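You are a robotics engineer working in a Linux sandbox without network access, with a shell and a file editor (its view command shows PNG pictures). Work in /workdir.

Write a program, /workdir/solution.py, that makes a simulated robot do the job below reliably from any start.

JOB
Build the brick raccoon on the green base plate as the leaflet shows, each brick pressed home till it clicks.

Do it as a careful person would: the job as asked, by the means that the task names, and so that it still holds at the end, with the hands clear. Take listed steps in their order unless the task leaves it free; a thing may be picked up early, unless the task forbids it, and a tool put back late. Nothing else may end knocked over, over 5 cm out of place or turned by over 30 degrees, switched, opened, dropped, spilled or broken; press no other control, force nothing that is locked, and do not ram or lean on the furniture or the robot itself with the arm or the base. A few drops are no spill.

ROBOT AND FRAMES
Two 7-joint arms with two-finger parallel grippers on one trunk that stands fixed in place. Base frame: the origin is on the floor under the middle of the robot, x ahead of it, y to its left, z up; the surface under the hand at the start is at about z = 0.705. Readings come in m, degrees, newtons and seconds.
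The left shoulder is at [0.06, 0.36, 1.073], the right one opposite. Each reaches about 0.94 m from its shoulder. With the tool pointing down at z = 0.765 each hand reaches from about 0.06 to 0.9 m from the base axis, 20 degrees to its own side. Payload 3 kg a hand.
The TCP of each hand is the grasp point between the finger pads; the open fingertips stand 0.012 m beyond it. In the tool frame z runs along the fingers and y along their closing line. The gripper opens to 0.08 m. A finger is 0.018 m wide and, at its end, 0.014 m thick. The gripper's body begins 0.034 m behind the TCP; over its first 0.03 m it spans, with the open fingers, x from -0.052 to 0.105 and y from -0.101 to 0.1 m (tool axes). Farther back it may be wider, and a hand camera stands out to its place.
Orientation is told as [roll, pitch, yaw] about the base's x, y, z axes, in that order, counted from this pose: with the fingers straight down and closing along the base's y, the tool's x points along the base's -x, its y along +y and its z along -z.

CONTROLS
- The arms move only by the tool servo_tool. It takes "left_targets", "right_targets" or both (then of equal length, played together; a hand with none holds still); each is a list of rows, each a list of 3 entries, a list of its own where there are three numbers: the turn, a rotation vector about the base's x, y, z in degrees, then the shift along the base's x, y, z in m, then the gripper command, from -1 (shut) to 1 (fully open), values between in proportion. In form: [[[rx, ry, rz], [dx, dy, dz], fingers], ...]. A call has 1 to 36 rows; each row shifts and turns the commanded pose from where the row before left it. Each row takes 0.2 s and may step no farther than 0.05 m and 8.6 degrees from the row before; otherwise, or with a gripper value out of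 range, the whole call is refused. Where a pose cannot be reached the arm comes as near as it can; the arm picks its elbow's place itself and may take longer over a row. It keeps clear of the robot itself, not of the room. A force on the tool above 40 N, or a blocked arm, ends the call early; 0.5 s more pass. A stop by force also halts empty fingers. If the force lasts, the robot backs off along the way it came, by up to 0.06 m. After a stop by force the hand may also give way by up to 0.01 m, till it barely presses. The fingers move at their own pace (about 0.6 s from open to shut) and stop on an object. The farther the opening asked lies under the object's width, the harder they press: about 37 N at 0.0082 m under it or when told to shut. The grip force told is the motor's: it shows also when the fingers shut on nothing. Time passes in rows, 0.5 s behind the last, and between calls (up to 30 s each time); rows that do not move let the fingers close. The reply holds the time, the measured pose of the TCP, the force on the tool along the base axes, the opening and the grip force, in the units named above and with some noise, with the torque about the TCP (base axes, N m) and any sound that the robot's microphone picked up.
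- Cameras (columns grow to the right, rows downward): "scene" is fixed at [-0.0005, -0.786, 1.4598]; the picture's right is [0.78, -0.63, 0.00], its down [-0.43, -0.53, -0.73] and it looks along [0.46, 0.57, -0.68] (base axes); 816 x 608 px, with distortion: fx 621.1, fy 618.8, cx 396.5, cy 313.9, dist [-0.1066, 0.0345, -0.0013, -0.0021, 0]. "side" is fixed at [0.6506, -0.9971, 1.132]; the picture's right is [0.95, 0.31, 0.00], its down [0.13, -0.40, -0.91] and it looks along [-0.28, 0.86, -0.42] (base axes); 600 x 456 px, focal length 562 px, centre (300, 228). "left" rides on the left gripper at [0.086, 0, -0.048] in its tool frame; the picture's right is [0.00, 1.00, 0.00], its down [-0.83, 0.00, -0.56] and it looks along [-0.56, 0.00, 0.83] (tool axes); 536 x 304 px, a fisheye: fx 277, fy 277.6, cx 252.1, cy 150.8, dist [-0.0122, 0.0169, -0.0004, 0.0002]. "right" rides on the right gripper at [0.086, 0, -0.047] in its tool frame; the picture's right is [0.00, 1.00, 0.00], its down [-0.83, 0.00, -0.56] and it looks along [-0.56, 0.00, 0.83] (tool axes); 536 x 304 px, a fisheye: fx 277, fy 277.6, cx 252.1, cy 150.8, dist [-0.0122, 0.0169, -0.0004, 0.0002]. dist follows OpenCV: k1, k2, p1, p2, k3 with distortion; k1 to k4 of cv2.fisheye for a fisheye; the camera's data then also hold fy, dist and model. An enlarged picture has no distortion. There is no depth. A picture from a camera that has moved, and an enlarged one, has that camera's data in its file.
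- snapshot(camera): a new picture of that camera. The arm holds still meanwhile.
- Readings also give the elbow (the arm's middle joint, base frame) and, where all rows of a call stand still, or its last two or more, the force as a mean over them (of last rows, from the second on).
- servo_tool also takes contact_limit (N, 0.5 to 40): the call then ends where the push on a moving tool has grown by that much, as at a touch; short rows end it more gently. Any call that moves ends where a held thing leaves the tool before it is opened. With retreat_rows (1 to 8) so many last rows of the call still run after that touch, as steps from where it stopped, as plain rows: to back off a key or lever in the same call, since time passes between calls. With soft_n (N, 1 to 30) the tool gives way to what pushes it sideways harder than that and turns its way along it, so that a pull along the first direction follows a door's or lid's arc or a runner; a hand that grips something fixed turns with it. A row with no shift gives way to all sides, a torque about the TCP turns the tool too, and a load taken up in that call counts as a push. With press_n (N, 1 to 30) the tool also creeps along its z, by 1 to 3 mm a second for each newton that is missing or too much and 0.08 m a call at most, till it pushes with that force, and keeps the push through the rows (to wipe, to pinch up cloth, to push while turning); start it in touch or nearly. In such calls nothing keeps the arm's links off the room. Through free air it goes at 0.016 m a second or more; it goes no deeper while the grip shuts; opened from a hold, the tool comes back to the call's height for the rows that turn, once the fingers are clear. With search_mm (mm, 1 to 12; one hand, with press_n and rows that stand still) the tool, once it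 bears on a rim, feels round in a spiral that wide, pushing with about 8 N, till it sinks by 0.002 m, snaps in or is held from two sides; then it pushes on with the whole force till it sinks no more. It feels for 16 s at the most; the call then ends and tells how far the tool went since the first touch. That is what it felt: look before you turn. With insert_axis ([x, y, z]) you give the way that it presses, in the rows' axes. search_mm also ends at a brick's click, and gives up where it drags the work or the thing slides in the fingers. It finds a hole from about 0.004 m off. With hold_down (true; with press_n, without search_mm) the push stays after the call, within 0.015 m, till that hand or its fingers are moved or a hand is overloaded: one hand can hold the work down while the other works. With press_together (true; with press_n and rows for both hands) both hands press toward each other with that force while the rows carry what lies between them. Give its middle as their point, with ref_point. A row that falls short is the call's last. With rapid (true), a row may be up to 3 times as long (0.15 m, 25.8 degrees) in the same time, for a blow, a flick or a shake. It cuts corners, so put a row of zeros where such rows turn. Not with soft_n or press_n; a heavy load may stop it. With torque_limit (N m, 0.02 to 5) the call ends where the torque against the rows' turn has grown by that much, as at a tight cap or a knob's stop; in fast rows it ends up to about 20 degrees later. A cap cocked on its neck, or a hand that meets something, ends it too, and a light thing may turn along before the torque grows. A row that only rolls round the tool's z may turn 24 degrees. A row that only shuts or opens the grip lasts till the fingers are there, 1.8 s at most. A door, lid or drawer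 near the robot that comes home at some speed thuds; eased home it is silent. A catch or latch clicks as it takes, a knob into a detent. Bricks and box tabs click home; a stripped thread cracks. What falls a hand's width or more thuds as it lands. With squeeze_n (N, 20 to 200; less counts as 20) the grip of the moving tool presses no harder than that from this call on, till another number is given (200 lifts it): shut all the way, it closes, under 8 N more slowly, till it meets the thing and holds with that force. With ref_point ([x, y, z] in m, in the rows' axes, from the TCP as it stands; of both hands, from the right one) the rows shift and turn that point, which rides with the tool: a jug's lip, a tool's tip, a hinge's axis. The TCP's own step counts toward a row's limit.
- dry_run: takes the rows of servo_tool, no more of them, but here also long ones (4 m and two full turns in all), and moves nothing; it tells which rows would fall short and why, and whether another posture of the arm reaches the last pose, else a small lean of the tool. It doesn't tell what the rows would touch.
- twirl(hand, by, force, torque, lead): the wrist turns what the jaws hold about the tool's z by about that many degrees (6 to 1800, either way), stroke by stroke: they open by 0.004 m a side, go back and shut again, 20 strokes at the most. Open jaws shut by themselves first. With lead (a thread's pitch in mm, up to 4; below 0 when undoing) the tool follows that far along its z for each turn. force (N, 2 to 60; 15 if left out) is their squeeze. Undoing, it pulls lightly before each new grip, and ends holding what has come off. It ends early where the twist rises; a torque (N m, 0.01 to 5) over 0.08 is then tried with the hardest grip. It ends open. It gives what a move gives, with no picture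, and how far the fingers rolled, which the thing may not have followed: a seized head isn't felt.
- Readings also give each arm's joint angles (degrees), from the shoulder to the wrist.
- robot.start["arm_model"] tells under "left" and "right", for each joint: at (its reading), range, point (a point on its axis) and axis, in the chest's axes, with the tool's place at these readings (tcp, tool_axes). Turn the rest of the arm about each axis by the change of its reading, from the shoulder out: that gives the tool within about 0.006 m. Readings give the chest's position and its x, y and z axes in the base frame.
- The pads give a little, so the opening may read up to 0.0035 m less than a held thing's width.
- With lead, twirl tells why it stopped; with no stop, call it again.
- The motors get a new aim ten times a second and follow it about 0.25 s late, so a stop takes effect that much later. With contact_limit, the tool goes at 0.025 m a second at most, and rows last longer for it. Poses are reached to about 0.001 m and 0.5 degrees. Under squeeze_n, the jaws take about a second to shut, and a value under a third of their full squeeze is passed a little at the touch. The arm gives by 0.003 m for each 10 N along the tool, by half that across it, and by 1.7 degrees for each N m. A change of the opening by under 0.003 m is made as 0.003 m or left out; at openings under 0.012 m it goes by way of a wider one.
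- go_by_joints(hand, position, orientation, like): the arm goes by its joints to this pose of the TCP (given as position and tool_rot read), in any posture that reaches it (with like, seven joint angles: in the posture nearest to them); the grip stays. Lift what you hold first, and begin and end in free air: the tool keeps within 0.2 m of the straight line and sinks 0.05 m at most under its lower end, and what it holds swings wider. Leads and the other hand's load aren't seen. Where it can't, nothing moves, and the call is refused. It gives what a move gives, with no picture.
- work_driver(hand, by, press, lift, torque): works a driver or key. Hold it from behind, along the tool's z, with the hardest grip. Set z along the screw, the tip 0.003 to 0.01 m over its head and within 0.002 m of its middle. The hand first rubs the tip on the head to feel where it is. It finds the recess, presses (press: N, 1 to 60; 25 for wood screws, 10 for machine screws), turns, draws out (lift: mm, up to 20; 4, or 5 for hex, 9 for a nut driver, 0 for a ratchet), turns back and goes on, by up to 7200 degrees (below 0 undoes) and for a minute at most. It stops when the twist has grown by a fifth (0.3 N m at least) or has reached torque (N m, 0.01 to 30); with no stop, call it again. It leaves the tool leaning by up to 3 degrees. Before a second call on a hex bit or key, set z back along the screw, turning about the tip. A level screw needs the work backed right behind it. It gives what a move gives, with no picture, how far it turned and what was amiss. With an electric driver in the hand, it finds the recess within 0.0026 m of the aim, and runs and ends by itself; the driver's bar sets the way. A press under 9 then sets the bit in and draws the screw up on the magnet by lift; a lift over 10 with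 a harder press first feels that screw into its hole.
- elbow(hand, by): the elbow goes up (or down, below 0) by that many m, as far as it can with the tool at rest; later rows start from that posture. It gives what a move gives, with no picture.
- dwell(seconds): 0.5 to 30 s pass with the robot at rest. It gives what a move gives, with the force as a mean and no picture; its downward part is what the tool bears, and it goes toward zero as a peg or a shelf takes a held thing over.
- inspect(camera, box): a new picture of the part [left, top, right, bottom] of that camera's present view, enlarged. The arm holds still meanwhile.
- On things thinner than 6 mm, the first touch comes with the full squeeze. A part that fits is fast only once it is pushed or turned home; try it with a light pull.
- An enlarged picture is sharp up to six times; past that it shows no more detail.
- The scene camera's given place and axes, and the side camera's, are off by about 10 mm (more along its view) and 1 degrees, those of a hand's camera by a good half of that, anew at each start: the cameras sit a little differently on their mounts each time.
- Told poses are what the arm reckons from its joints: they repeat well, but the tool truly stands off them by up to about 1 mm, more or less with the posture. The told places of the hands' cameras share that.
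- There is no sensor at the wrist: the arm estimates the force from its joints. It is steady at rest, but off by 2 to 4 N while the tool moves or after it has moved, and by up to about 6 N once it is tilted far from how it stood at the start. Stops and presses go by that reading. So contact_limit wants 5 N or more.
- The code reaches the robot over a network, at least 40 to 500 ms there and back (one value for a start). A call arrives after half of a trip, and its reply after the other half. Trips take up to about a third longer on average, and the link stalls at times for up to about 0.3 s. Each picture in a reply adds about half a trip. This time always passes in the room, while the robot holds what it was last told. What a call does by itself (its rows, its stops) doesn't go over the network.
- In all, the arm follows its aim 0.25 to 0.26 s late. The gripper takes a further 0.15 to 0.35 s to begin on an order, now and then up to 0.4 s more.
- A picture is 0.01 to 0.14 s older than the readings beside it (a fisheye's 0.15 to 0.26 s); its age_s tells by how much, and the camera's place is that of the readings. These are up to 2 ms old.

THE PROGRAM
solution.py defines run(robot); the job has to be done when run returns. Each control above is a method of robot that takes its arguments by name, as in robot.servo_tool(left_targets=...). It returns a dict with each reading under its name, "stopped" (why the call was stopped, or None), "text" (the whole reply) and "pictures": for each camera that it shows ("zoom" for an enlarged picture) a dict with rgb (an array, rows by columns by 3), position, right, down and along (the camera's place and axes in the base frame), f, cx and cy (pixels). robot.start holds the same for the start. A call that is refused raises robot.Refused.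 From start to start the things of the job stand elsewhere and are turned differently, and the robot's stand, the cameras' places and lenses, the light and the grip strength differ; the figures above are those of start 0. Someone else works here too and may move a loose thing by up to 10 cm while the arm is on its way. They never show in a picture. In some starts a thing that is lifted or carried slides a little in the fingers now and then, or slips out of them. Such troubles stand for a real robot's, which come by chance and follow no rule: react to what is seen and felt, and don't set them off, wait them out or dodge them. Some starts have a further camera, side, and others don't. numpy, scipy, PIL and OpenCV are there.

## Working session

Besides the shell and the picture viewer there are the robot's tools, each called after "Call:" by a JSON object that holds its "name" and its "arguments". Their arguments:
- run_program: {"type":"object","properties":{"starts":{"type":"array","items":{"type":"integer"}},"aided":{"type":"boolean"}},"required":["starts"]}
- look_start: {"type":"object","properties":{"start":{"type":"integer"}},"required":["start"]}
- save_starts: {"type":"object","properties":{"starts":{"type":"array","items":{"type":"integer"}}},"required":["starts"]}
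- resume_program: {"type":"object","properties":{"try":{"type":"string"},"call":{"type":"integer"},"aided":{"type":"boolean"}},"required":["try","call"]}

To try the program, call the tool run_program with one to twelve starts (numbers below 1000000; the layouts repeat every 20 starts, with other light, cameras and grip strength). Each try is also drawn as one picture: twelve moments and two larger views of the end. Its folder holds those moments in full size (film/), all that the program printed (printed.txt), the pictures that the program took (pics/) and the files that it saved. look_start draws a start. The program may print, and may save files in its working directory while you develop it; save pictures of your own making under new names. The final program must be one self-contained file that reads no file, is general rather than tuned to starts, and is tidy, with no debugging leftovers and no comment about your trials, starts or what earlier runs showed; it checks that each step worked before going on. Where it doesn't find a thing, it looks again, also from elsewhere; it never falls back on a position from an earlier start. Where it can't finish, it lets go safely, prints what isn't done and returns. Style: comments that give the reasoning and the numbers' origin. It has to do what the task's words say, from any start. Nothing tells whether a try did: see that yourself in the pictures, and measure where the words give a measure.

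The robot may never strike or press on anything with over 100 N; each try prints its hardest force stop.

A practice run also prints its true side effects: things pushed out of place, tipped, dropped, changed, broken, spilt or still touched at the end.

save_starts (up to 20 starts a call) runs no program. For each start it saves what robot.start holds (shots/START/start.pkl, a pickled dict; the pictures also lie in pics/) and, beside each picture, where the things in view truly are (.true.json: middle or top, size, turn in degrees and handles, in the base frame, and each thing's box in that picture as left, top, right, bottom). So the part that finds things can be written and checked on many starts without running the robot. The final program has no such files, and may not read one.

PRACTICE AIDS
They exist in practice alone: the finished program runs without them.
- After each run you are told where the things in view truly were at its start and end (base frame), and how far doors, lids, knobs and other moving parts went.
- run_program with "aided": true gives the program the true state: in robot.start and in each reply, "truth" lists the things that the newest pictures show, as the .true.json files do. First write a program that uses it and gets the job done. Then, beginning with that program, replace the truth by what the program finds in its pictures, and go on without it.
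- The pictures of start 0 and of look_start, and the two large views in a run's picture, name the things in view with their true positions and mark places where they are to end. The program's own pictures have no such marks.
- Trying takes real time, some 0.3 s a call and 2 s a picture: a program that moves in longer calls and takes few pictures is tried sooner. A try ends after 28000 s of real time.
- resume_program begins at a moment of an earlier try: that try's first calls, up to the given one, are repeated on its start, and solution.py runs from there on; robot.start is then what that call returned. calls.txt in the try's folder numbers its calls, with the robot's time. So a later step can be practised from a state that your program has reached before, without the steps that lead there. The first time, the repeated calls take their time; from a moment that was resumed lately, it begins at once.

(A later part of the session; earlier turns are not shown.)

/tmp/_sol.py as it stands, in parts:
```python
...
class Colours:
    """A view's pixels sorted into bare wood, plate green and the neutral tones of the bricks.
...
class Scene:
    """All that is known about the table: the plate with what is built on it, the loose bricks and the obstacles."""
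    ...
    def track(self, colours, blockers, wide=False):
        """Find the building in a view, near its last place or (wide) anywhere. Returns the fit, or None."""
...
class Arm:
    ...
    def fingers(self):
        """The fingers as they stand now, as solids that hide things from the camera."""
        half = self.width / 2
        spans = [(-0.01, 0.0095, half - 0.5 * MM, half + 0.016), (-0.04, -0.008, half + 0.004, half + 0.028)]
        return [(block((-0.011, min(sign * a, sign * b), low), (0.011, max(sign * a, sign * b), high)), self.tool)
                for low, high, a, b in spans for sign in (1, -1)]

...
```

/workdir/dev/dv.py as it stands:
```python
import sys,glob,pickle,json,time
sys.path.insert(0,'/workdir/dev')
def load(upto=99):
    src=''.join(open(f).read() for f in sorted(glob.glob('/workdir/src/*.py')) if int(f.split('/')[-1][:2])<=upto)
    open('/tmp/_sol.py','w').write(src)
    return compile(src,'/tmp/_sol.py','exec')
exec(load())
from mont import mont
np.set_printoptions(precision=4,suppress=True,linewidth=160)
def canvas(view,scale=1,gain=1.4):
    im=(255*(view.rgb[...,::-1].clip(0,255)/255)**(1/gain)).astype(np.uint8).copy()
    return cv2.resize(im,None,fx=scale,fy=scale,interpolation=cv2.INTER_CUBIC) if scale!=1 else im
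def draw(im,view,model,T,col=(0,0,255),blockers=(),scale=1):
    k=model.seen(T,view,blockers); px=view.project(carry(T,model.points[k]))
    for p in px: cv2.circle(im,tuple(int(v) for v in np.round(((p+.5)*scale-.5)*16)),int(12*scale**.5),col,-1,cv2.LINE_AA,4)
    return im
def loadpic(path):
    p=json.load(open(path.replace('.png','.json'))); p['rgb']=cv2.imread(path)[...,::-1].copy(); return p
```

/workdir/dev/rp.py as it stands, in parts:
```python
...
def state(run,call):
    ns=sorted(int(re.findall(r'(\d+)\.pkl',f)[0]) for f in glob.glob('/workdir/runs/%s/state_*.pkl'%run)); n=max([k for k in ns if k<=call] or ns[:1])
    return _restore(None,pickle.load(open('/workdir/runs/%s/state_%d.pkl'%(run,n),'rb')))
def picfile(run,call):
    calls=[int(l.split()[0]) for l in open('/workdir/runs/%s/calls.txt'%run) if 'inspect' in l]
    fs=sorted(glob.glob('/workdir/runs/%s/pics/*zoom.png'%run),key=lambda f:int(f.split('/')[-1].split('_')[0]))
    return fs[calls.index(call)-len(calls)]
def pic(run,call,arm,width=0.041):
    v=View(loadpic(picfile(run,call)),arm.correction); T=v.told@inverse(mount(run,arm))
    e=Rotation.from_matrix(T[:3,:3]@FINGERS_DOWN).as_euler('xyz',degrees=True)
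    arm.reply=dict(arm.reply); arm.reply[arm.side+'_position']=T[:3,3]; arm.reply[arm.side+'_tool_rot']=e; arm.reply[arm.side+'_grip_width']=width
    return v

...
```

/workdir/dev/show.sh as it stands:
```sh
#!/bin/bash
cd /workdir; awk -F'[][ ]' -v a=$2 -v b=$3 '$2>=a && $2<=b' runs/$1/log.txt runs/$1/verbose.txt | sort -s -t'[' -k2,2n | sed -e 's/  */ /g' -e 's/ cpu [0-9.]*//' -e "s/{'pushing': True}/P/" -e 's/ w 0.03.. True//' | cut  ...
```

View /workdir/runs/041_start301/film.png

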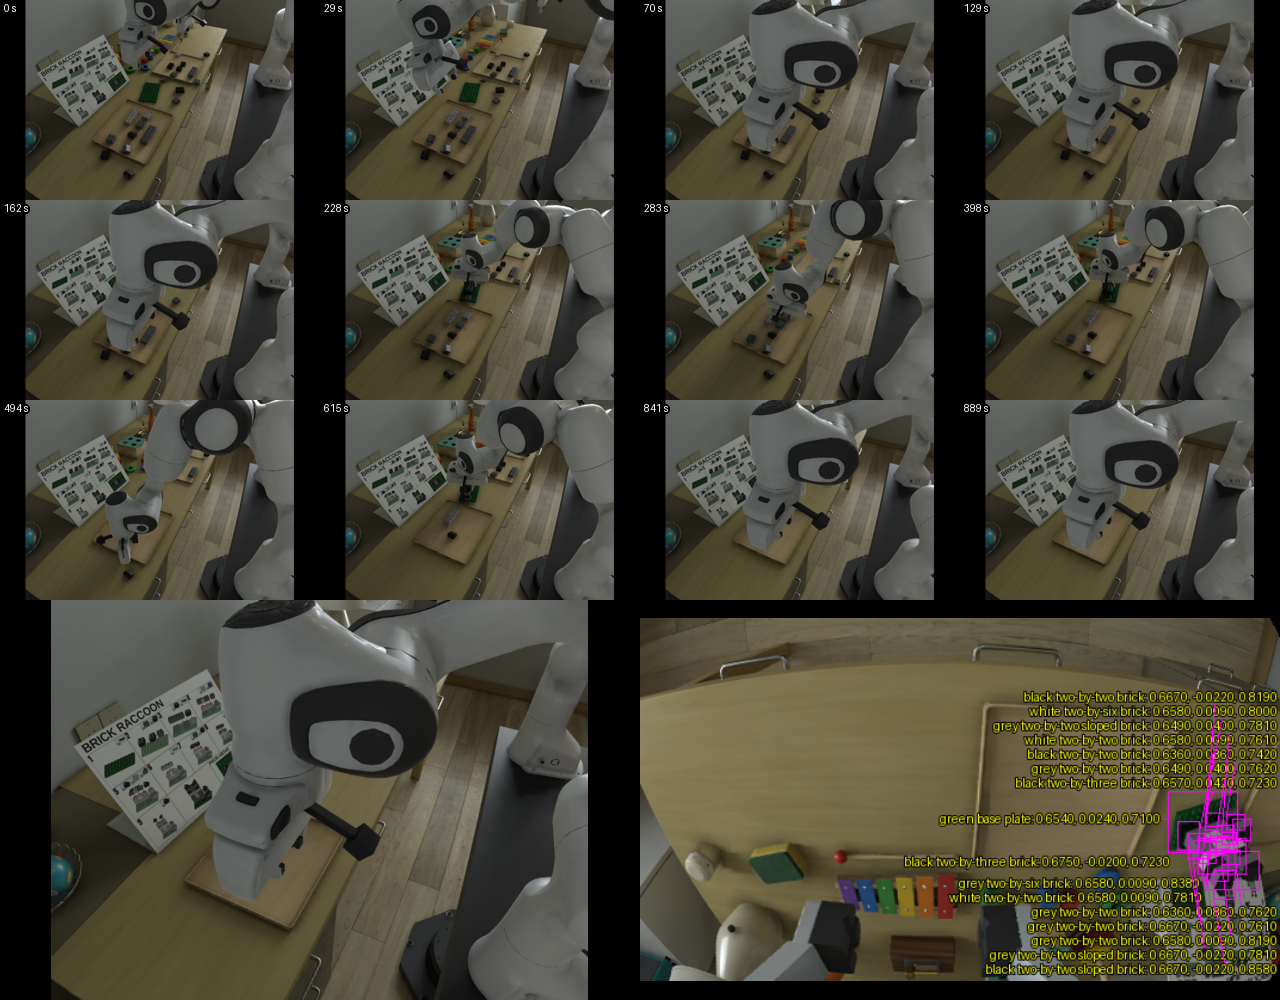

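```bash
cd /workdir && dev/show.sh 041_start309 36 62 220; cd dev; python - <<'E'
from rp import *
f=picfile('041_start309',58); print(f)
im=cv2.imread(f); print(im.shape); cv2.imwrite('/workdir/view/a.png',cv2.resize(im,(640,640),interpolation=cv2.INTER_AREA))
E
```

```text
[36 63s] notice [('white', '2x2', 0.81, 1.26), ('black', '2x2', 0.81, 0.38), ('white', '2x6', 0.74, 1.21), ('grey', '2x2', 0.67, 0.74), ('grey', '2x2', 0.62, 0.73)] patches 4 missing [('black', '2x3'), ('black', '2x3'), 
[36 63s] notice [('black', '2x2', 0.78, 0.24), ('black', 'slope', 0.77, 0.26), ('white', '2x6', 0.72, 1.16), ('grey', '2x6', 0.7, 0.72), ('black', 'slope', 0.7, 0.26), ('grey', '2x2', 0.66, 0.74), ('grey', '2x2', 0.65, 0
[36 63s] notice [('black', '2x2', 0.72, 0.28), ('black', 'slope', 0.71, 0.27), ('black', 'slope', 0.7, 0.28), ('grey', '2x2', 0.6, 0.74), ('grey', 'slope', 0.55, 0.79)] patches 15 missing [('black', '2x3'), ('black', '2x
[36 63s] notice [('black', '2x2', 0.85, 0.29), ('white', '2x2', 0.8, 1.26), ('grey', '2x6', 0.78, 0.77), ('grey', '2x2', 0.75, 0.79), ('black', '2x3', 0.75, 0.23), ('grey', '2x2', 0.65, 0.8)] patches 1 missing [('black',
[36 63s] notice [('black', '2x3', 0.83, 0.25), ('black', '2x3', 0.83, 0.25), ('white', '2x2', 0.79, 1.22), ('black', '2x2', 0.78, 0.24), ('grey', '2x6', 0.77, 0.74), ('grey', 'slope', 0.74, 0.77), ('black', 'slope', 0.73
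[36 63s] notice [('black', '2x3', 0.87, 0.25), ('black', 'slope', 0.82, 0.25), ('grey', 'slope', 0.79, 0.75), ('white', '2x2', 0.78, 1.22)] patches 2 missing []
[36 63s] survey 20 missing [] trays ['(0.6905 -0.2407 0.7049 y0.0)', '(0.6950 0.3398 0.7049 y0.0)'] plate (0.6790 0.0818 0.7049 y169.1)
[36 63s] == FILL step 2: black 2x3 at stud -3
[36 63s] PLAN step 2: black 2x3 at stud -3 -> ('right', 'black', '2x3', '(0.7400 -0.2028 0.7096 y89.0)', 'grip', [0.0, 0.0, 19.5], 'open 41', 'cost 0.3', 'SHIFT (0.6640 -0.0082 0.7049 y89.0)')
[37 97s] right 16 {} tool [ 739.9 -203.1 820.1] aim-tool [ 0.07 0.17 -0.63] [0.13 0.06 0.04] F [-1.6 -0.9 -1.1] w 0.0409 True J 0
[38 97s] notice [('black', '2x3', 0.89, 0.3), ('grey', '2x6', 0.75, 0.89)] patches 1 missing []
[38 97s] PLAN step 2: black 2x3 at stud -3 -> ('right', 'black', '2x3', '(0.7403 -0.2022 0.7097 y89.2)', 'grip', [0.0, 0.0, 19.5], 'open 41', 'cost 0.3', 'SHIFT (0.6640 -0.0082 0.7049 y89.2)')
[39 102s] right 5 {} tool [ 739.7 -202.7 755.2] aim-tool [ 0.36 0.3 -0.06] [-0.07 -0.19 -0.15] F [-0.9 -1.5 0.2] w 0.0409 True J 0
[40 104s] right 2 {'contact_limit': 9} tool [ 740.3 -202.5 729.6] aim-tool [-0.03 0.17 -0.25] [-0.07 -0.19 -0.15] F [-1.1 -1.2 0.8] w 0.0409 True J 0
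[41 106s] pick True w 0.0307
[41 106s] right 2 {} tool [ 740.4 -202.7 729.8] aim-tool [-0.08 0.24 -0.3 ] [0.09 0.07 0.1 ] F [-1.3 -0.7 1.8] J 0
[42 108s] right 11 {} tool [663.9 -7.4 759.4] aim-tool [ 0.06 -0.52 -0.02] [ 0. -0. 0.04] F [-2.1 -2. 0.9] J 0
[43 108s] held q 0.91 [ 0. 0.38 -0.24] mm rot [ 0. -0. -0.01]
[44 111s] right 2 {'contact_limit': 8} tool [664.2 -7.7 724.9] aim-tool [ 0.12 -0.33 -0.31] [-0. 0. 0.03] F [-1.7 -0.4 1.2] J 0
[45 112s] right 2 {} tool [664. -7.7 724.1] aim-tool [ 0.2 -0.22 0.32] [-0. 0. 0.02] F [-2.3 0. 1.3] J 0
[46 113s] PLAN step 2: black 2x3 at stud -3 -> ('left', 'black', '2x3', '(0.6640 -0.0082 0.7048 y89.2)', 'grip', [0.0, 0.0, 19.5], 'open 41', 'cost 0.0', 'slot')
[46 113s] right 3 {} tool [663.8 -7.7 754.1] aim-tool [ 0.26 -0.14 0.21] [-0. 0. 0.01] F [-1.4 -1.1 -0.1] J 0
[47 118s] right 20 {} tool [ 419. -499.2 1049.9] aim-tool [ 0.65 -0.52 0.06] [ 0.13 0. -0.06] F [-2.1 0.7 0. ] J 0
[48 123s] left 22 {} tool [664.9 -8. 814.2] aim-tool [-0.59 -0.13 0.04] [ 0.13 -0. -0.09] F [ 0. -1.3 -0.9] w 0.0409 True J 0
[49 123s] notice [('black', '2x3', 0.82, 0.49), ('grey', '2x2', 0.79, 0.97), ('grey', '2x2', 0.74, 0.94)] patches 0 missing []
[49 123s] PLAN step 2: black 2x3 at stud -3 -> ('left', 'black', '2x3', '(0.6646 -0.0083 0.7046 y88.9)', 'grip', [0.0, 0.0, 19.5], 'open 41', 'cost 0.0', 'slot')
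[50 128s] left 5 {} tool [665.1 -7.5 750. ] aim-tool [-0.33 -0.54 0.02] [-0.13 0.2 0.01] F [ 0.6 -1.3 -1.2] w 0.0409 True J 0
[51 130s] left 2 {'contact_limit': 9} tool [664.9 -8.4 723.9] aim-tool [-0.2 0.04 0.15] [ 0.13 -0.07 0.01] F [-1.7 -1.1 0.1] w 0.0409 True J 0
[52 131s] pick True w 0.0307
[52 131s] left 2 {} tool [665. -8.5 724.2] aim-tool [-0.19 0.09 -0.1 ] [0.08 0.02 0.07] F [-1.5 -1.6 0.8] J 0
[53 134s] left 8 {} tool [728.5 81. 760.8] aim-tool [-0.56 -0.29 -0.02] [-0.13 0.02 -0.08] F [-1.3 -1.3 -0.8] J 0
[54 134s] held q 0.46 [-11.65 0.06 -4.4 ] mm rot [-0. 12.52 0.01]
[54 134s] track {} ('q 0.83', '(0.6796 0.0815 0.7054 y168.9)', 'tilt', [-0.14, 0.01], 'last 0.83')
[55 136s] left 5 {} tool [729.8 90.1 754.3] aim-tool [ 0.24 0.17 -0.26] [ 0.05 -0.01 0.03] F [-2.5 -1.7 0. ] J 0
[56 136s] held q 0.95 [-11.88 0. 6.17] mm rot [-0. 18.92 0.01]
[56 136s] track {} ('q 0.79', '(0.6795 0.0812 0.7050 y168.9)', 'tilt', [-0.11, -0.05], 'last 0.79')
[57 140s] left 14 {} tool [732.8 102.6 752.9] aim-tool [-0.1 0.34 0.02] [-0.11 -0.08 0.07] F [-1.9 -1.4 0.1] J 0
[58 140s] held q 0.91 [0.08 0. 0.11] mm rot [-0. -0. 0.01]
[58 140s] track {} None
[59 147s] left 29 {} tool [ 669.2 81.2 1010. ] aim-tool [ 0.19 0.01 -0.09] [-0. -0.06 0.06] F [-0.8 -0.4 -1.5] J 0
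[60 147s] track {} ('q 0.81', '(0.6789 0.0818 0.7044 y169.0)', 'tilt', [0.04, -0.02], 'last 0.81')
[60 147s] FOUND building (0.6789 0.0818 0.7049 y169.0)
[61 154s] left 28 {} tool [730.9 103.1 752.9] aim-tool [0.74 0.42 0.06] [0.05 0.06 0.02] F [-2. -0.7 0.1] J 0
[62 154s] held q 0.90 [0.21 0. 0.29] mm rot [-0. -0. 0.01]
[62 154s] track {} None
/workdir/runs/041_start309/pics/073_zoom.png
(536, 536, 3)
```

View /workdir/view/a.png

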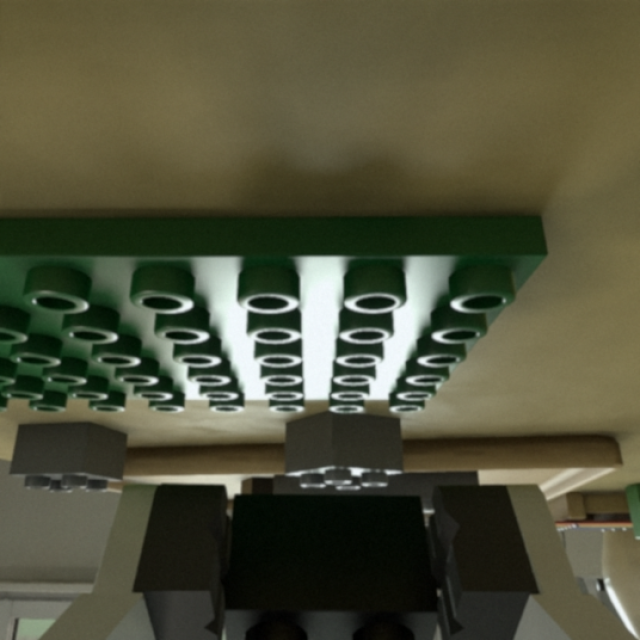

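```bash
cd /workdir/dev; cat > t13.py <<'E'
from rp import *
run='041_start309'; b=state(run,58); sc=b.scene; arm=b.arms[0]
v=pic(run,58,arm,0.0307); c=Colours(v)
orig=Scene.borders_agree
def ba(s,colours,plate,bl):
    r=orig(s,colours,plate,bl); print('  borders',r,plate[:3,3].round(4)); return r
Scene.borders_agree=ba
print(sc.track(c,arm.fingers()))
glare=c.brightness>1.5*c.level
im=v.rgb.copy(); im[c.green]=(0,255,0); im[c.wood]=(160,100,0); im[glare&~c.green&~c.wood]=(255,0,255)
cv2.imwrite('/workdir/view/a.png',im[...,::-1].astype(np.uint8))
E
python t13.py; cd ..; dev/show.sh 041_start309 94 122 150 | grep -v " left [0-9]\| right [0-9]" | head -30;  dev/show.sh 041_start309 384 404 170
```

```text
  borders False [0.6787 0.0824 0.7045]
  borders False [0.6786 0.0826 0.7045]
None
[94 266s] held q 0.94 [-0.05 -0. -0.06] mm rot [ 0. 0. -0.]
[94 266s] track {} None
[96 269s] track {} ('q 0.64', '(0.6801 0.0834 0.7043 y168.9)', 'tilt', [0.11, -0.01], 'last 0.64')
[96 269s] FOUND building (0.6801 0.0834 0.7049 y168.9)
[99 280s] track {} ('q 0.76', '(0.6787 0.0815 0.7046 y168.9)', 'tilt', [0.06, -0.03], 'last 0.76')
[99 280s] notice [('grey', '2x2', 0.74, 0.76), ('grey', '2x2', 0.73, 0.88)] patches 2 missing [('black', '2x3')]
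[107 305s] elbow {'hand': 'left', 'by': 0.2} [48, 46, -24, 81, 8, 57, 95] [0.697, 0.022, 0.8898] left hand out of reach, approached as far as the arm 
[108 305s] STUDY [0.73 0.112 0.727] [] missing [('black', '2x3')]
[117 331s] STUDY [0.679 0.081 0.727] [('black', '2x3', 0.72, [0.7364, 0.0868, 0.7248], 'down', [0.0, -0.0, -1.0], 'STRAY')] missing []
[117 331s] SEARCH done, missing []
[117 331s] LOST handled
[117 331s] RESCUE ('left', 'w48/57', 'p-0 r0 tw100', 'p0 r0 tw-14', 'down', [-0.0, -0.0, -1.0], [0.664, -0.004, 0.705], 'cost 5.2')
[117 331s] PLAN step 2: black 2x3 at stud -3 -> ('left', 'black', '2x3', '(0.7364 0.0868 0.7152 y-56.6)', 'grip', [0.0, 5.0, 15.6], 'open 57', 'cost 5
[120 346s] pick True w 0.0473
[384 740s] right 14 {} tool [ 538.8 -294.1 809. ] aim-tool [-0.65 -0.68 0.22] [0.06 0. 0.12] F [-1.3 0.2 2.6] w 0.0418 True J 11
[385 740s] notice [('grey', 'slope', 0.67, 0.83)] patches 0 missing []
[385 740s] PLAN step 5: grey slope at stud +1 -> ('right', 'grey', 'slope', '(0.5387 -0.2953 0.7050 y89.9)', 'grip', [0.0, 0.0, 14.5], 'open 41', 'cost 2.4', 'SHIFT (0.60
[386 743s] right 5 {} tool [ 539.1 -294.1 749.9] aim-tool [-0.27 -0.76 0.34] [ 0.06 -0. -0.05] F [-1.2 0.4 0.9] w 0.0418 True J 11
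[387 745s] right 2 {'contact_limit': 9} tool [ 539.4 -294.6 719.9] aim-tool [-0.47 -0.44 -0.24] [ 0.06 -0. 0.02] F [0. 0.9 1.6] w 0.0418 True J 11
[388 746s] pick True w 0.0309
[388 746s] right 2 {} tool [ 539.3 -294.7 719.8] aim-tool [-0.24 -0.22 -0.09] [ 0.04 -0. 0.01] F [-0.4 0.9 1.6] J 11
[389 749s] right 10 {} tool [ 604.9 -132.3 759.5] aim-tool [ 0.1 -0.03 -0.09] [-0.05 0.05 -0.11] F [-2. -1.1 0.2] J 11
[390 749s] held q 0.77 [ 0.97 0.42 -0.7 ] mm rot [-0. 0. 0.02]
[391 751s] servo right 2 {'contact_limit': 8} pos [0.6062, -0.1321, 0.7502] F [-0.1, 0.8, 1.2] w 0.0 stopped in row 1 (right hand): the held thing left the tool; the comm
[391 751s] right 2 {'contact_limit': 8} tool [ 606.2 -132.1 750.2] aim-tool [0. 0. 0.] [0. 0. 0.] F [-0.1 0.8 1.2] w 0.0 False J 11
[392 754s] right 13 {} tool [ 626.5 -131.6 1010.1] aim-tool [-0.19 -0.32 -0.15] [ 0.06 0. -0.09] F [ 0. -1.7 0.3] w 0.0796 True J 11
[393 754s] notice [('black', '2x2', 0.85, 0.27), ('grey', 'slope', 0.84, 0.71), ('grey', '2x6', 0.81, 0.74)] patches 1 missing []
[394 762s] right 17 {} tool [560.8 -41.3 881.2] aim-tool [ 0.26 0.38 -0.09] [-0.03 0.06 0.1 ] F [1.1 1.2 0.9] w 0.0796 True J 11
[396 766s] right 16 {} tool [ 512.4 -165.6 881.2] aim-tool [-0.46 -0.36 -0.09] [-0.06 -0.03 0.03] F [-3.2 -0.1 -0.9] w 0.0796 True J 11
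[398 770s] right 16 {} tool [ 636.9 -215.3 881.3] aim-tool [ 0.15 -0.23 -0.15] [ 0.23 -0.04 0.22] F [-2.6 -0.4 0.2] w 0.0796 True J 11
[400 773s] right 16 {} tool [686.4 -90.4 881.3] aim-tool [ 0.15 0.12 -0.15] [ 0.03 -0.06 0.11] F [ 0.4 -0.7 1.3] w 0.0796 True J 11
[401 775s] elbow {'hand': 'right', 'by': 0.2} [6, 43, 22, 83, -16, 66, -170] [0.6863, -0.09, 0.8813] right hand out of reach, approached as far as the arm can: row 1
[402 775s] STUDY [ 0.599 -0.128 0.719] [('grey', 'slope', 0.74, [0.5998, -0.1278, 0.7195], 'down', [-0.0, -0.0, -1.0], 'stands')] missing []
[402 775s] SEARCH done, missing []
[402 775s] LOST handled
[402 775s] PLAN step 5: grey slope at stud +1 -> ('right', 'grey', 'slope', '(0.5998 -0.1278 0.7099 y135.0)', 'grip', [0.0, 0.0, 19.5], 'open 36', 'cost 4.2', 'slot')
[403 781s] right 13 {} tool [ 599.3 -127.7 755.1] aim-tool [ 0.31 -0.09 0.11] [ 0. 0. -0.21] F [-0.5 -0.5 3. ] J 11
[404 783s] right 2 {'contact_limit': 9} tool [ 599. -128.6 729.5] aim-tool [ 0.51 0.5 -0.09] [ 0. 0. -0.21] F [0.1 0.5 1.3] J 11
```

View /workdir/view/a.png

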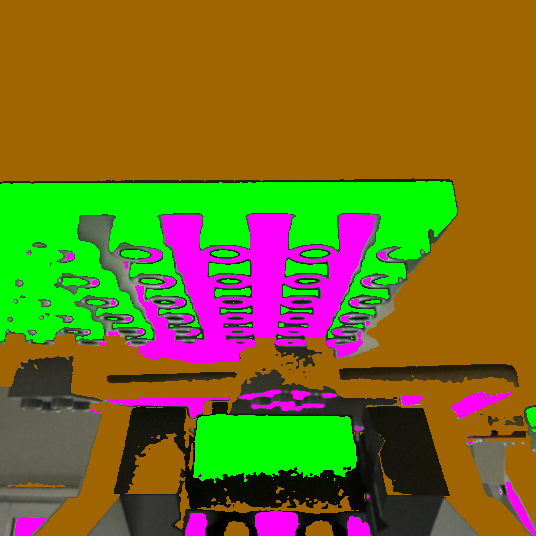

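```bash
cd /workdir; echo 300; grep -n "black.*2x2\|STUDY" runs/041_start300/log.txt | grep -v FILL | awk -F'[][ ]' '$2>=380 && $2<=612' | sed -e 's/  */ /g' -e "s/[',]//g" -e 's/ cpu.*//' | cut -c1-190 | head -30; echo 308; dev/show.sh 041_start308 57 84 165 | grep -v "^.[0-9]* [0-9]*s. right 2 P" | head -32
```

```text
300
225:[413 684s] PLAN step 7: black 2x2 at stud -3 -> (left black 2x2 (0.4004 0.3262 0.7094 y68.3) grip [0.0 0.0 19.5] open 41 cost 0.1 slot)
226:[415 690s] notice [(black 2x2 0.81 0.3)] patches 1 missing [(black 2x2)]
227:[415 690s] PLAN step 7: black 2x2 at stud -3 -> (left black 2x2 (0.4012 0.3264 0.7090 y67.8) grip [0.0 0.0 19.5] open 41 cost 0.1 slot)
241:[446 731s] PLAN step 7: black 2x2 at stud +1 -> None
243:[448 738s] notice [] patches 9 missing [(black 2x2)]
246:[459 774s] STUDY [0.306 0.028 0.718] [] missing [(black 2x2)]
248:[469 800s] STUDY [ 0.298 -0.031 0.718] [] missing [(black 2x2)]
252:[480 828s] STUDY [0.451 0.004 0.727] [] missing [(black 2x2)]
255:[491 855s] STUDY [ 0.449 -0.036 0.804] [] missing [(black 2x2)]
258:[502 884s] STUDY [ 0.499 -0.031 0.842] [] missing [(black 2x2)]
263:[515 915s] STUDY [ 0.458 -0.075 0.727] [] missing [(black 2x2)]
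267:[527 945s] STUDY [0.541 0.013 0.727] [] missing [(black 2x2)]
270:[538 974s] STUDY [ 0.549 -0.027 0.842] [] missing [(black 2x2)]
274:[550 1004s] STUDY [ 0.548 -0.067 0.727] [] missing [(black 2x2)]
276:[553 1013s] notice [(black slope 0.87 0.29) (black slope 0.76 0.25) (grey 2x6 0.75 0.7)] patches 6 missing [(black 2x2)]
285:[568 1054s] STUDY [0.291 0.251 0.723] [] missing [(black 2x2)]
292:[580 1077s] STUDY [0.298 0.197 0.723] [] missing [(black 2x2)]
294:[583 1088s] notice [] patches 22 missing [(black 2x2)]
296:[592 1131s] STUDY [0.396 0.689 0.718] [] missing [(black 2x2)]
298:[602 1158s] STUDY [0.511 0.686 0.718] [] missing [(black 2x2)]
299:[605 1171s] notice [(black 2x2 0.85 0.24)] patches 6 missing []
301:[605 1171s] PLAN step 7: black 2x2 at stud +1 -> (right black 2x2 (0.5819 -0.2989 0.7095 y47.2) grip [0.0 0.0 19.5] open 41 cost 0.0 slot)
303:[608 1187s] notice [(black 2x2 0.88 0.25)] patches 0 missing []
304:[608 1187s] PLAN step 7: black 2x2 at stud +1 -> (right black 2x2 (0.5813 -0.2979 0.7090 y46.7) grip [0.0 0.0 19.5] open 41 cost 0.0 slot)
308
[57 126s] right 5 P tool [492. 106.6 731.8] aim-tool [-0.33 0.26 -1.14] [-0.32 0.43 -0.16] F [ 0.7 -0.5 5.5] J 0
[58 127s] PRESS False taken 2x3 at (-0.5 0.2) 4.1|10 4.1|12 4.1|16 4.1|22 4.0|27 1.1|6 1.0|1 drift (-0.1 -1.2)
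[59 128s] right 2 {} tool [492.1 105.7 731.6] aim-tool [-0.06 0.59 0.13] [ 0.02 -0.06 0. ] F [0.1 0.2 0.8] J 0
[60 130s] right 3 {} tool [492.3 106.1 761.6] aim-tool [-0.17 0.12 0.08] [ 0.01 -0.04 0. ] F [ 1. -1.8 1.6] J 0
[61 130s] track {} ('q 0.70', '(0.5107 0.0617 0.7054 y-75.6)', 'tilt', [-0.01, -0.01], 'last 0.29')
[62 132s] right 6 {} tool [490.9 106.1 755.9] aim-tool [ 0.07 0.1 -0.08] [ 0.08 -0.05 -0.02] F [ 1.2 -1.4 2.5] w 0.0 True J 0
[63 134s] right 4 P tool [490.4 105.5 748.3] aim-tool [-0.28 -0.2 -0.52] [ 0.1 0.02 -0.03] F [ 0.4 -0.1 2.4] w 0.0 True J 0
[68 139s] PRESS True taken None at (-0.1 0.1) 0.5|2 0.3|8 0.3|12 0.2|15 -0.7|18 -0.6|3 drift (-0.7 0.2)
[68 139s] right 3 P tool [491.6 106.6 747.2] aim-tool [ 0.1 0.1 -0.1] [0.1 0.02 0.1 ] F [-0.5 -2.1 2.7] w 0.0 True J 1
[69 140s] THUMB step 2: black 2x3 at stud -3 True
[69 140s] right 2 {} tool [491.1 106.2 759. ] aim-tool [0.39 0.33 0.06] [ 0. -0. -0.] F [ 0. -0.1 0.5] w 0.0 True J 1
[70 140s] track {} ('q 0.82', '(0.5118 0.0626 0.7055 y-75.7)', 'tilt', [0.01, -0.06], 'last 0.68')
[70 140s] finish True joined 1 built 1 
[70 140s] == FILL step 2: black 2x3 at stud +1
[70 140s] PLAN step 2: black 2x3 at stud +1 -> ('right', 'black', '2x3', '(0.5404 -0.2025 0.7098 y89.3)', 'grip', [0.0, 0.0, 19.5], 'open 41', 'cost 0.1', 'slot')
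[71 144s] right 14 {} tool [ 540.3 -202.1 819. ] aim-tool [ 0.06 -0.25 0.18] [-0.06 0. 0.01] F [-0.2 0.2 1.3] w 0.0408 True J 1
[72 144s] notice [('black', '2x3', 0.88, 0.27), ('black', '2x2', 0.84, 0.26)] patches 1 missing []
[72 144s] PLAN step 2: black 2x3 at stud +1 -> ('right', 'black', '2x3', '(0.5395 -0.2027 0.7094 y89.3)', 'grip', [0.0, 0.0, 19.5], 'open 41', 'cost 0.1', 'slot')
[73 149s] right 5 {} tool [ 539.5 -203.2 754.8] aim-tool [0.02 0.35 0.03] [-0.06 0. -0.01] F [ 0.9 -0.7 1.6] w 0.0408 True J 1
[74 150s] right 2 {'contact_limit': 9} tool [ 539.6 -202.7 728.6] aim-tool [-0.04 0.03 0.22] [-0.06 0. -0.01] F [-0.4 -0.5 2.2] w 0.0408 True J 1
[75 152s] pick True w 0.0308
[75 152s] right 2 {} tool [ 539.6 -202.6 728.7] aim-tool [-0.03 -0.05 0.08] [-0.04 0. -0.01] F [-0.6 -0.7 2.4] J 1
[76 155s] right 13 {} tool [507.6 45.2 761. ] aim-tool [ 0.27 -0.04 -0.08] [-0.02 0.06 0. ] F [-0.4 -1.6 0.7] J 1
[77 155s] held q 0.82 [ 0.09 0.3 -0.92] mm rot [0. 0. 0.01]
[77 155s] track {} ('q 0.81', '(0.5115 0.0626 0.7054 y-75.6)', 'tilt', [0.08, -0.02], 'last 0.50')
[78 158s] right 3 {'contact_limit': 8} tool [507.5 45.1 737.5] aim-tool [ 0.26 -0.18 -0.08] [-0.02 0.06 0.07] F [0.6 0.1 2.9] J 1
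[79 158s] held q 0.77 [ 0.02 0.02 -0.29] mm rot [-0. 0. 0.01]
[79 158s] track {} ('q 0.82', '(0.5116 0.0628 0.7055 y-75.6)', 'tilt', [0.03, -0.09], 'last 0.33')
[80 159s] right 2 {} tool [507.5 45.2 736.3] aim-tool [ 0.3 -0.13 -0.31] [-0.02 0.06 0.04] F [ 1.2 -0.9 2.3] J 1
[81 160s] right 2 {} tool [507.5 45.2 736.3] aim-tool [ 0.3 -0.13 -0.31] [-0.02 0.06 0.04] F [ 1.5 -1. 2.3] J 1
[82 161s] servo right 2 {} pos [0.5087, 0.0445, 0.7375] F [1.3, -1.7, 4.2] w 0.0308 stops so far: 1, the hardest at 40 N | stopped in row 2 (right hand): the force o
[82 161s] right 2 {} tool [508.7 44.5 737.5] aim-tool [0. 0. 0.] [0. 0. 0.] F [ 1.3 -1.7 4.2] w 0.0308 False J 1
```

```bash
cd /workdir; grep "^\[82 " runs/041_start308/log.txt | cut -c100-700; sed -n 80,84p runs/041_start308/calls.txt | cut -c1-260; dev/show.sh 041_start308 83 104 150 | grep -v "^.[0-9]* [0-9]*s. right 2 P" | head -14; grep -l "passed its limit" runs/*/log.txt | head -20 | tr '\n' ' '; grep -h "passed its limit" runs/0[2-4]*/log.txt | cut -c1-120
```

```text
 1, the hardest at 40 N | stopped in row 2 (right hand): the force on the tool passed its limit at 40 N (the readings are from after the stop); the commanded pose is now the measured one
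80 159.2 s servo_tool
81 160.2 s servo_tool
82 161.4 s servo_tool
83 162.5 s servo_tool
84 163.9 s servo_tool
[83 162s] right 2 {} tool [508.7 44.6 737.5] aim-tool [0. 0. 0.] [0. 0. 0.] F [ 1.6 -3. 7.8] J 1
[84 164s] right 4 P tool [509.3 45.4 737.4] aim-tool [-2.12 -1.11 -7.08] [-0.36 0.22 0.06] F [-2.1 -7. 23.3] J 1
[85 165s] PRESS False BLOCKED 2x3 at (-1.4 0.1) 7.1|23 7.1|9 drift (-1.5 0.3)
[85 165s] right 3 P tool [509.3 45.6 737.4] aim-tool [ 0. -0.2 0. ] [-0. 0. -0.] F [ 1.1 -3.6 8.8] J 1
[86 166s] right 2 {} tool [508.3 45.8 736.3] aim-tool [-0.22 -0.52 0.66] [0.09 0.16 0.04] F [ 1.4 -0.1 6.3] J 1
[87 166s] held q 0.78 [ 0.48 -0.23 3.03] mm rot [ 0. -0. -0.01]
[87 166s] track {} ('q 0.83', '(0.5113 0.0630 0.7055 y-75.6)', 'tilt', [0.03, -0.08], 'last 0.35')
[88 168s] right 2 {} tool [507.2 45.9 736. ] aim-tool [0. 0. 0.] [-0. 0. 0.] F [ 2. -1.6 4.6] J 1
[89 169s] right 2 {} tool [508.1 45. 737.9] aim-tool [0.04 0.4 0.65] [ 0.15 -0.3 -0.23] F [ 1. -1.8 0. ] J 1
[90 170s] right 2 {} tool [508.6 45.4 738.3] aim-tool [-0.29 0.14 0.39] [-0.05 -0.08 -0.23] F [-0.6 -1.5 0.1] J 1
[91 171s] right 2 {} tool [508.6 45.4 739.1] aim-tool [-0.29 0.14 -0.13] [-0.05 -0.08 0.09] F [-0.2 -1.8 -0.8] J 1
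[92 172s] right 3 P tool [507.8 45.7 736.2] aim-tool [-0.06 -0.45 -2.8 ] [-0.1 -0.02 0.14] F [-0.2 -2.8 5.5] J 1
[96 176s] servo right 2 {} pos [0.5082, 0.0462, 0.733] F [1.4, -2.5, 16.6] w 0.0308 heard: click | stops so far: 1, the hardest at 40 N
[97 178s] PRESS True taken 2x3 at (0.3 0.2) 2.8|6 2.8|11 2.7|14 0.8|14 -0.4|17 -0.5|2 drift (0.2 0.4)
runs/016_start2/log.txt runs/016_start5/log.txt runs/020_start3/log.txt runs/020_start5/log.txt runs/021_start108/log.txt runs/023_start115/log.txt runs/027_start116/log.txt runs/028_start120/log.txt runs/037_start125/log.txt runs/041_start308/log.txt [95 196s]   servo right 2 {} pos [0.6428, -0.0551, 0.7307] F [-1.4, -0.2, 0.7] w 0.0307 stops so far: 1, the hardest at 
[467 899s]   servo left 2 {} pos [0.57, -0.0456, 0.8461] F [-0.4, 0.5, 2.1] w 0.0308 heard: click | stops so far: 1, the
[529 1018s]   servo right 2 {} pos [0.5223, 0.0477, 0.8635] F [-1.9, 1.7, -1.7] w 0.031 stops so far: 1, the hardest at 
[516 1022s]   servo left 2 {} pos [0.5183, 0.004, 0.8815] F [-1.0, 0.1, 2.9] w 0.0101 heard: click, pop, pop, pop | stop
[207 644s]   servo right 5 {} pos [0.6072, -0.0793, 0.7593] F [-0.8, -1.2, 0.7] w 0.0407 stops so far: 1, the hardest at
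[482 870s]   servo left 2 {} pos [0.5179, -0.0301, 0.8433] F [0.6, 1.8, 2.1] w 0.0311 heard: click | stops so far: 1, th
[885 2154s]   servo left 2 {} pos [0.5656, -0.0433, 0.8459] F [-1.5, 0.4, 0.1] w 0.031 heard: click | stops so far: 1, t
[82 161s]   servo right 2 {} pos [0.5087, 0.0445, 0.7375] F [1.3, -1.7, 4.2] w 0.0308 stops so far: 1, the hardest at 40
```

```bash
cd /workdir; for r in "53 90" "436 480"; do set -- $r; awk -F'[][ ]' -v a=$1 -v b=$2 '$2>=a && $2<=b' runs/041_start307/log.txt | sed -e 's/  */ /g' -e "s/[',]//g" -e 's/ cpu.*//' | grep -v "elbow" | cut -c1-170; echo; done
```

```text
[61 138s] PRESS False taken 2x3 at (0.0 -0.1) 4.0|7 4.0|11 4.0|13 3.8|17 3.4|20 3.3|22 -1.8|20 -1.8|24 -1.8|28 -1.8|-0 -1.6|-1 drift (1.4 0.3)
[64 141s] track {} (q 0.67 (0.6546 0.1089 0.7039 y169.4) tilt [0.02 -0.02] last 0.16)
[74 154s] PRESS False BLOCKED None at (0.0 -0.2) 4.0|6 4.0|10 4.0|13 4.0|19 4.0|21 4.0|25 4.0|28 4.1|8 4.1|2 drift (-0.7 0.2)
[75 155s] THUMB step 2: black 2x3 at stud -3 False
[76 155s] track {} (q 0.67 (0.6552 0.1087 0.7050 y169.3) tilt [-0.0 -0.05] last 0.15)
[84 164s] PRESS True taken None at (0.3 -0.2) 3.1|6 3.0|9 2.9|11 2.7|15 0.3|15 -0.1|18 -0.0|0 drift (-0.8 -0.8)
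[85 165s] THUMB step 2: black 2x3 at stud -3 True
[87 168s] track {} (q 0.76 (0.6562 0.1073 0.7034 y169.3) tilt [0.01 0.01] last 0.65)
[87 168s] FOUND building (0.6562 0.1073 0.7042 y169.3)
[87 168s] finish True joined 1 built 1 
[87 168s] == FILL step 2: black 2x3 at stud +1
[87 168s] PLAN step 2: black 2x3 at stud +1 -> (right black 2x3 (0.6286 -0.2000 0.7091 y139.5) grip [0.0 0.0 19.5] open 41 cost 0.4 slot)

[444 714s] PRESS False taken 2x2 at (0.2 1.2) 3.7|6 3.7|10 3.6|13 3.5|16 3.3|19 2.7|22 2.8|6 2.8|0 drift (0.0 1.1)
[447 716s] track {} (q 0.67 (0.6577 0.1039 0.7041 y168.5) tilt [0.03 0.06] last 0.19)
[455 727s] PRESS False BLOCKED None at (-0.1 0.1) 3.9|7 4.0|11 4.0|14 3.9|17 3.9|22 4.0|8 4.1|1 drift (-1.0 -0.2)
[456 728s] THUMB step 7: black 2x2 at stud -3 False
[457 728s] track {} (q 0.66 (0.6583 0.1034 0.7040 y168.5) tilt [0.02 0.07] last 0.18)
[466 739s] PRESS False BLOCKED None at (-0.2 0.4) 4.0|6 4.2|8 4.2|11 4.1|15 4.1|18 4.1|24 4.2|6 4.3|-0 drift (-0.9 -0.1)
[467 740s] THUMB step 7: black 2x2 at stud -3 False
[470 745s] finish False joined 15 built 15 DOUBT
[472 746s] held q 0.75 [-2.16 1.12 0.89] mm rot [ 0.01 -0. -0.01]
[472 746s] track {} (q 0.81 (0.6590 0.1041 0.7038 y168.5) tilt [0.03 0.09] last 0.81)
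```

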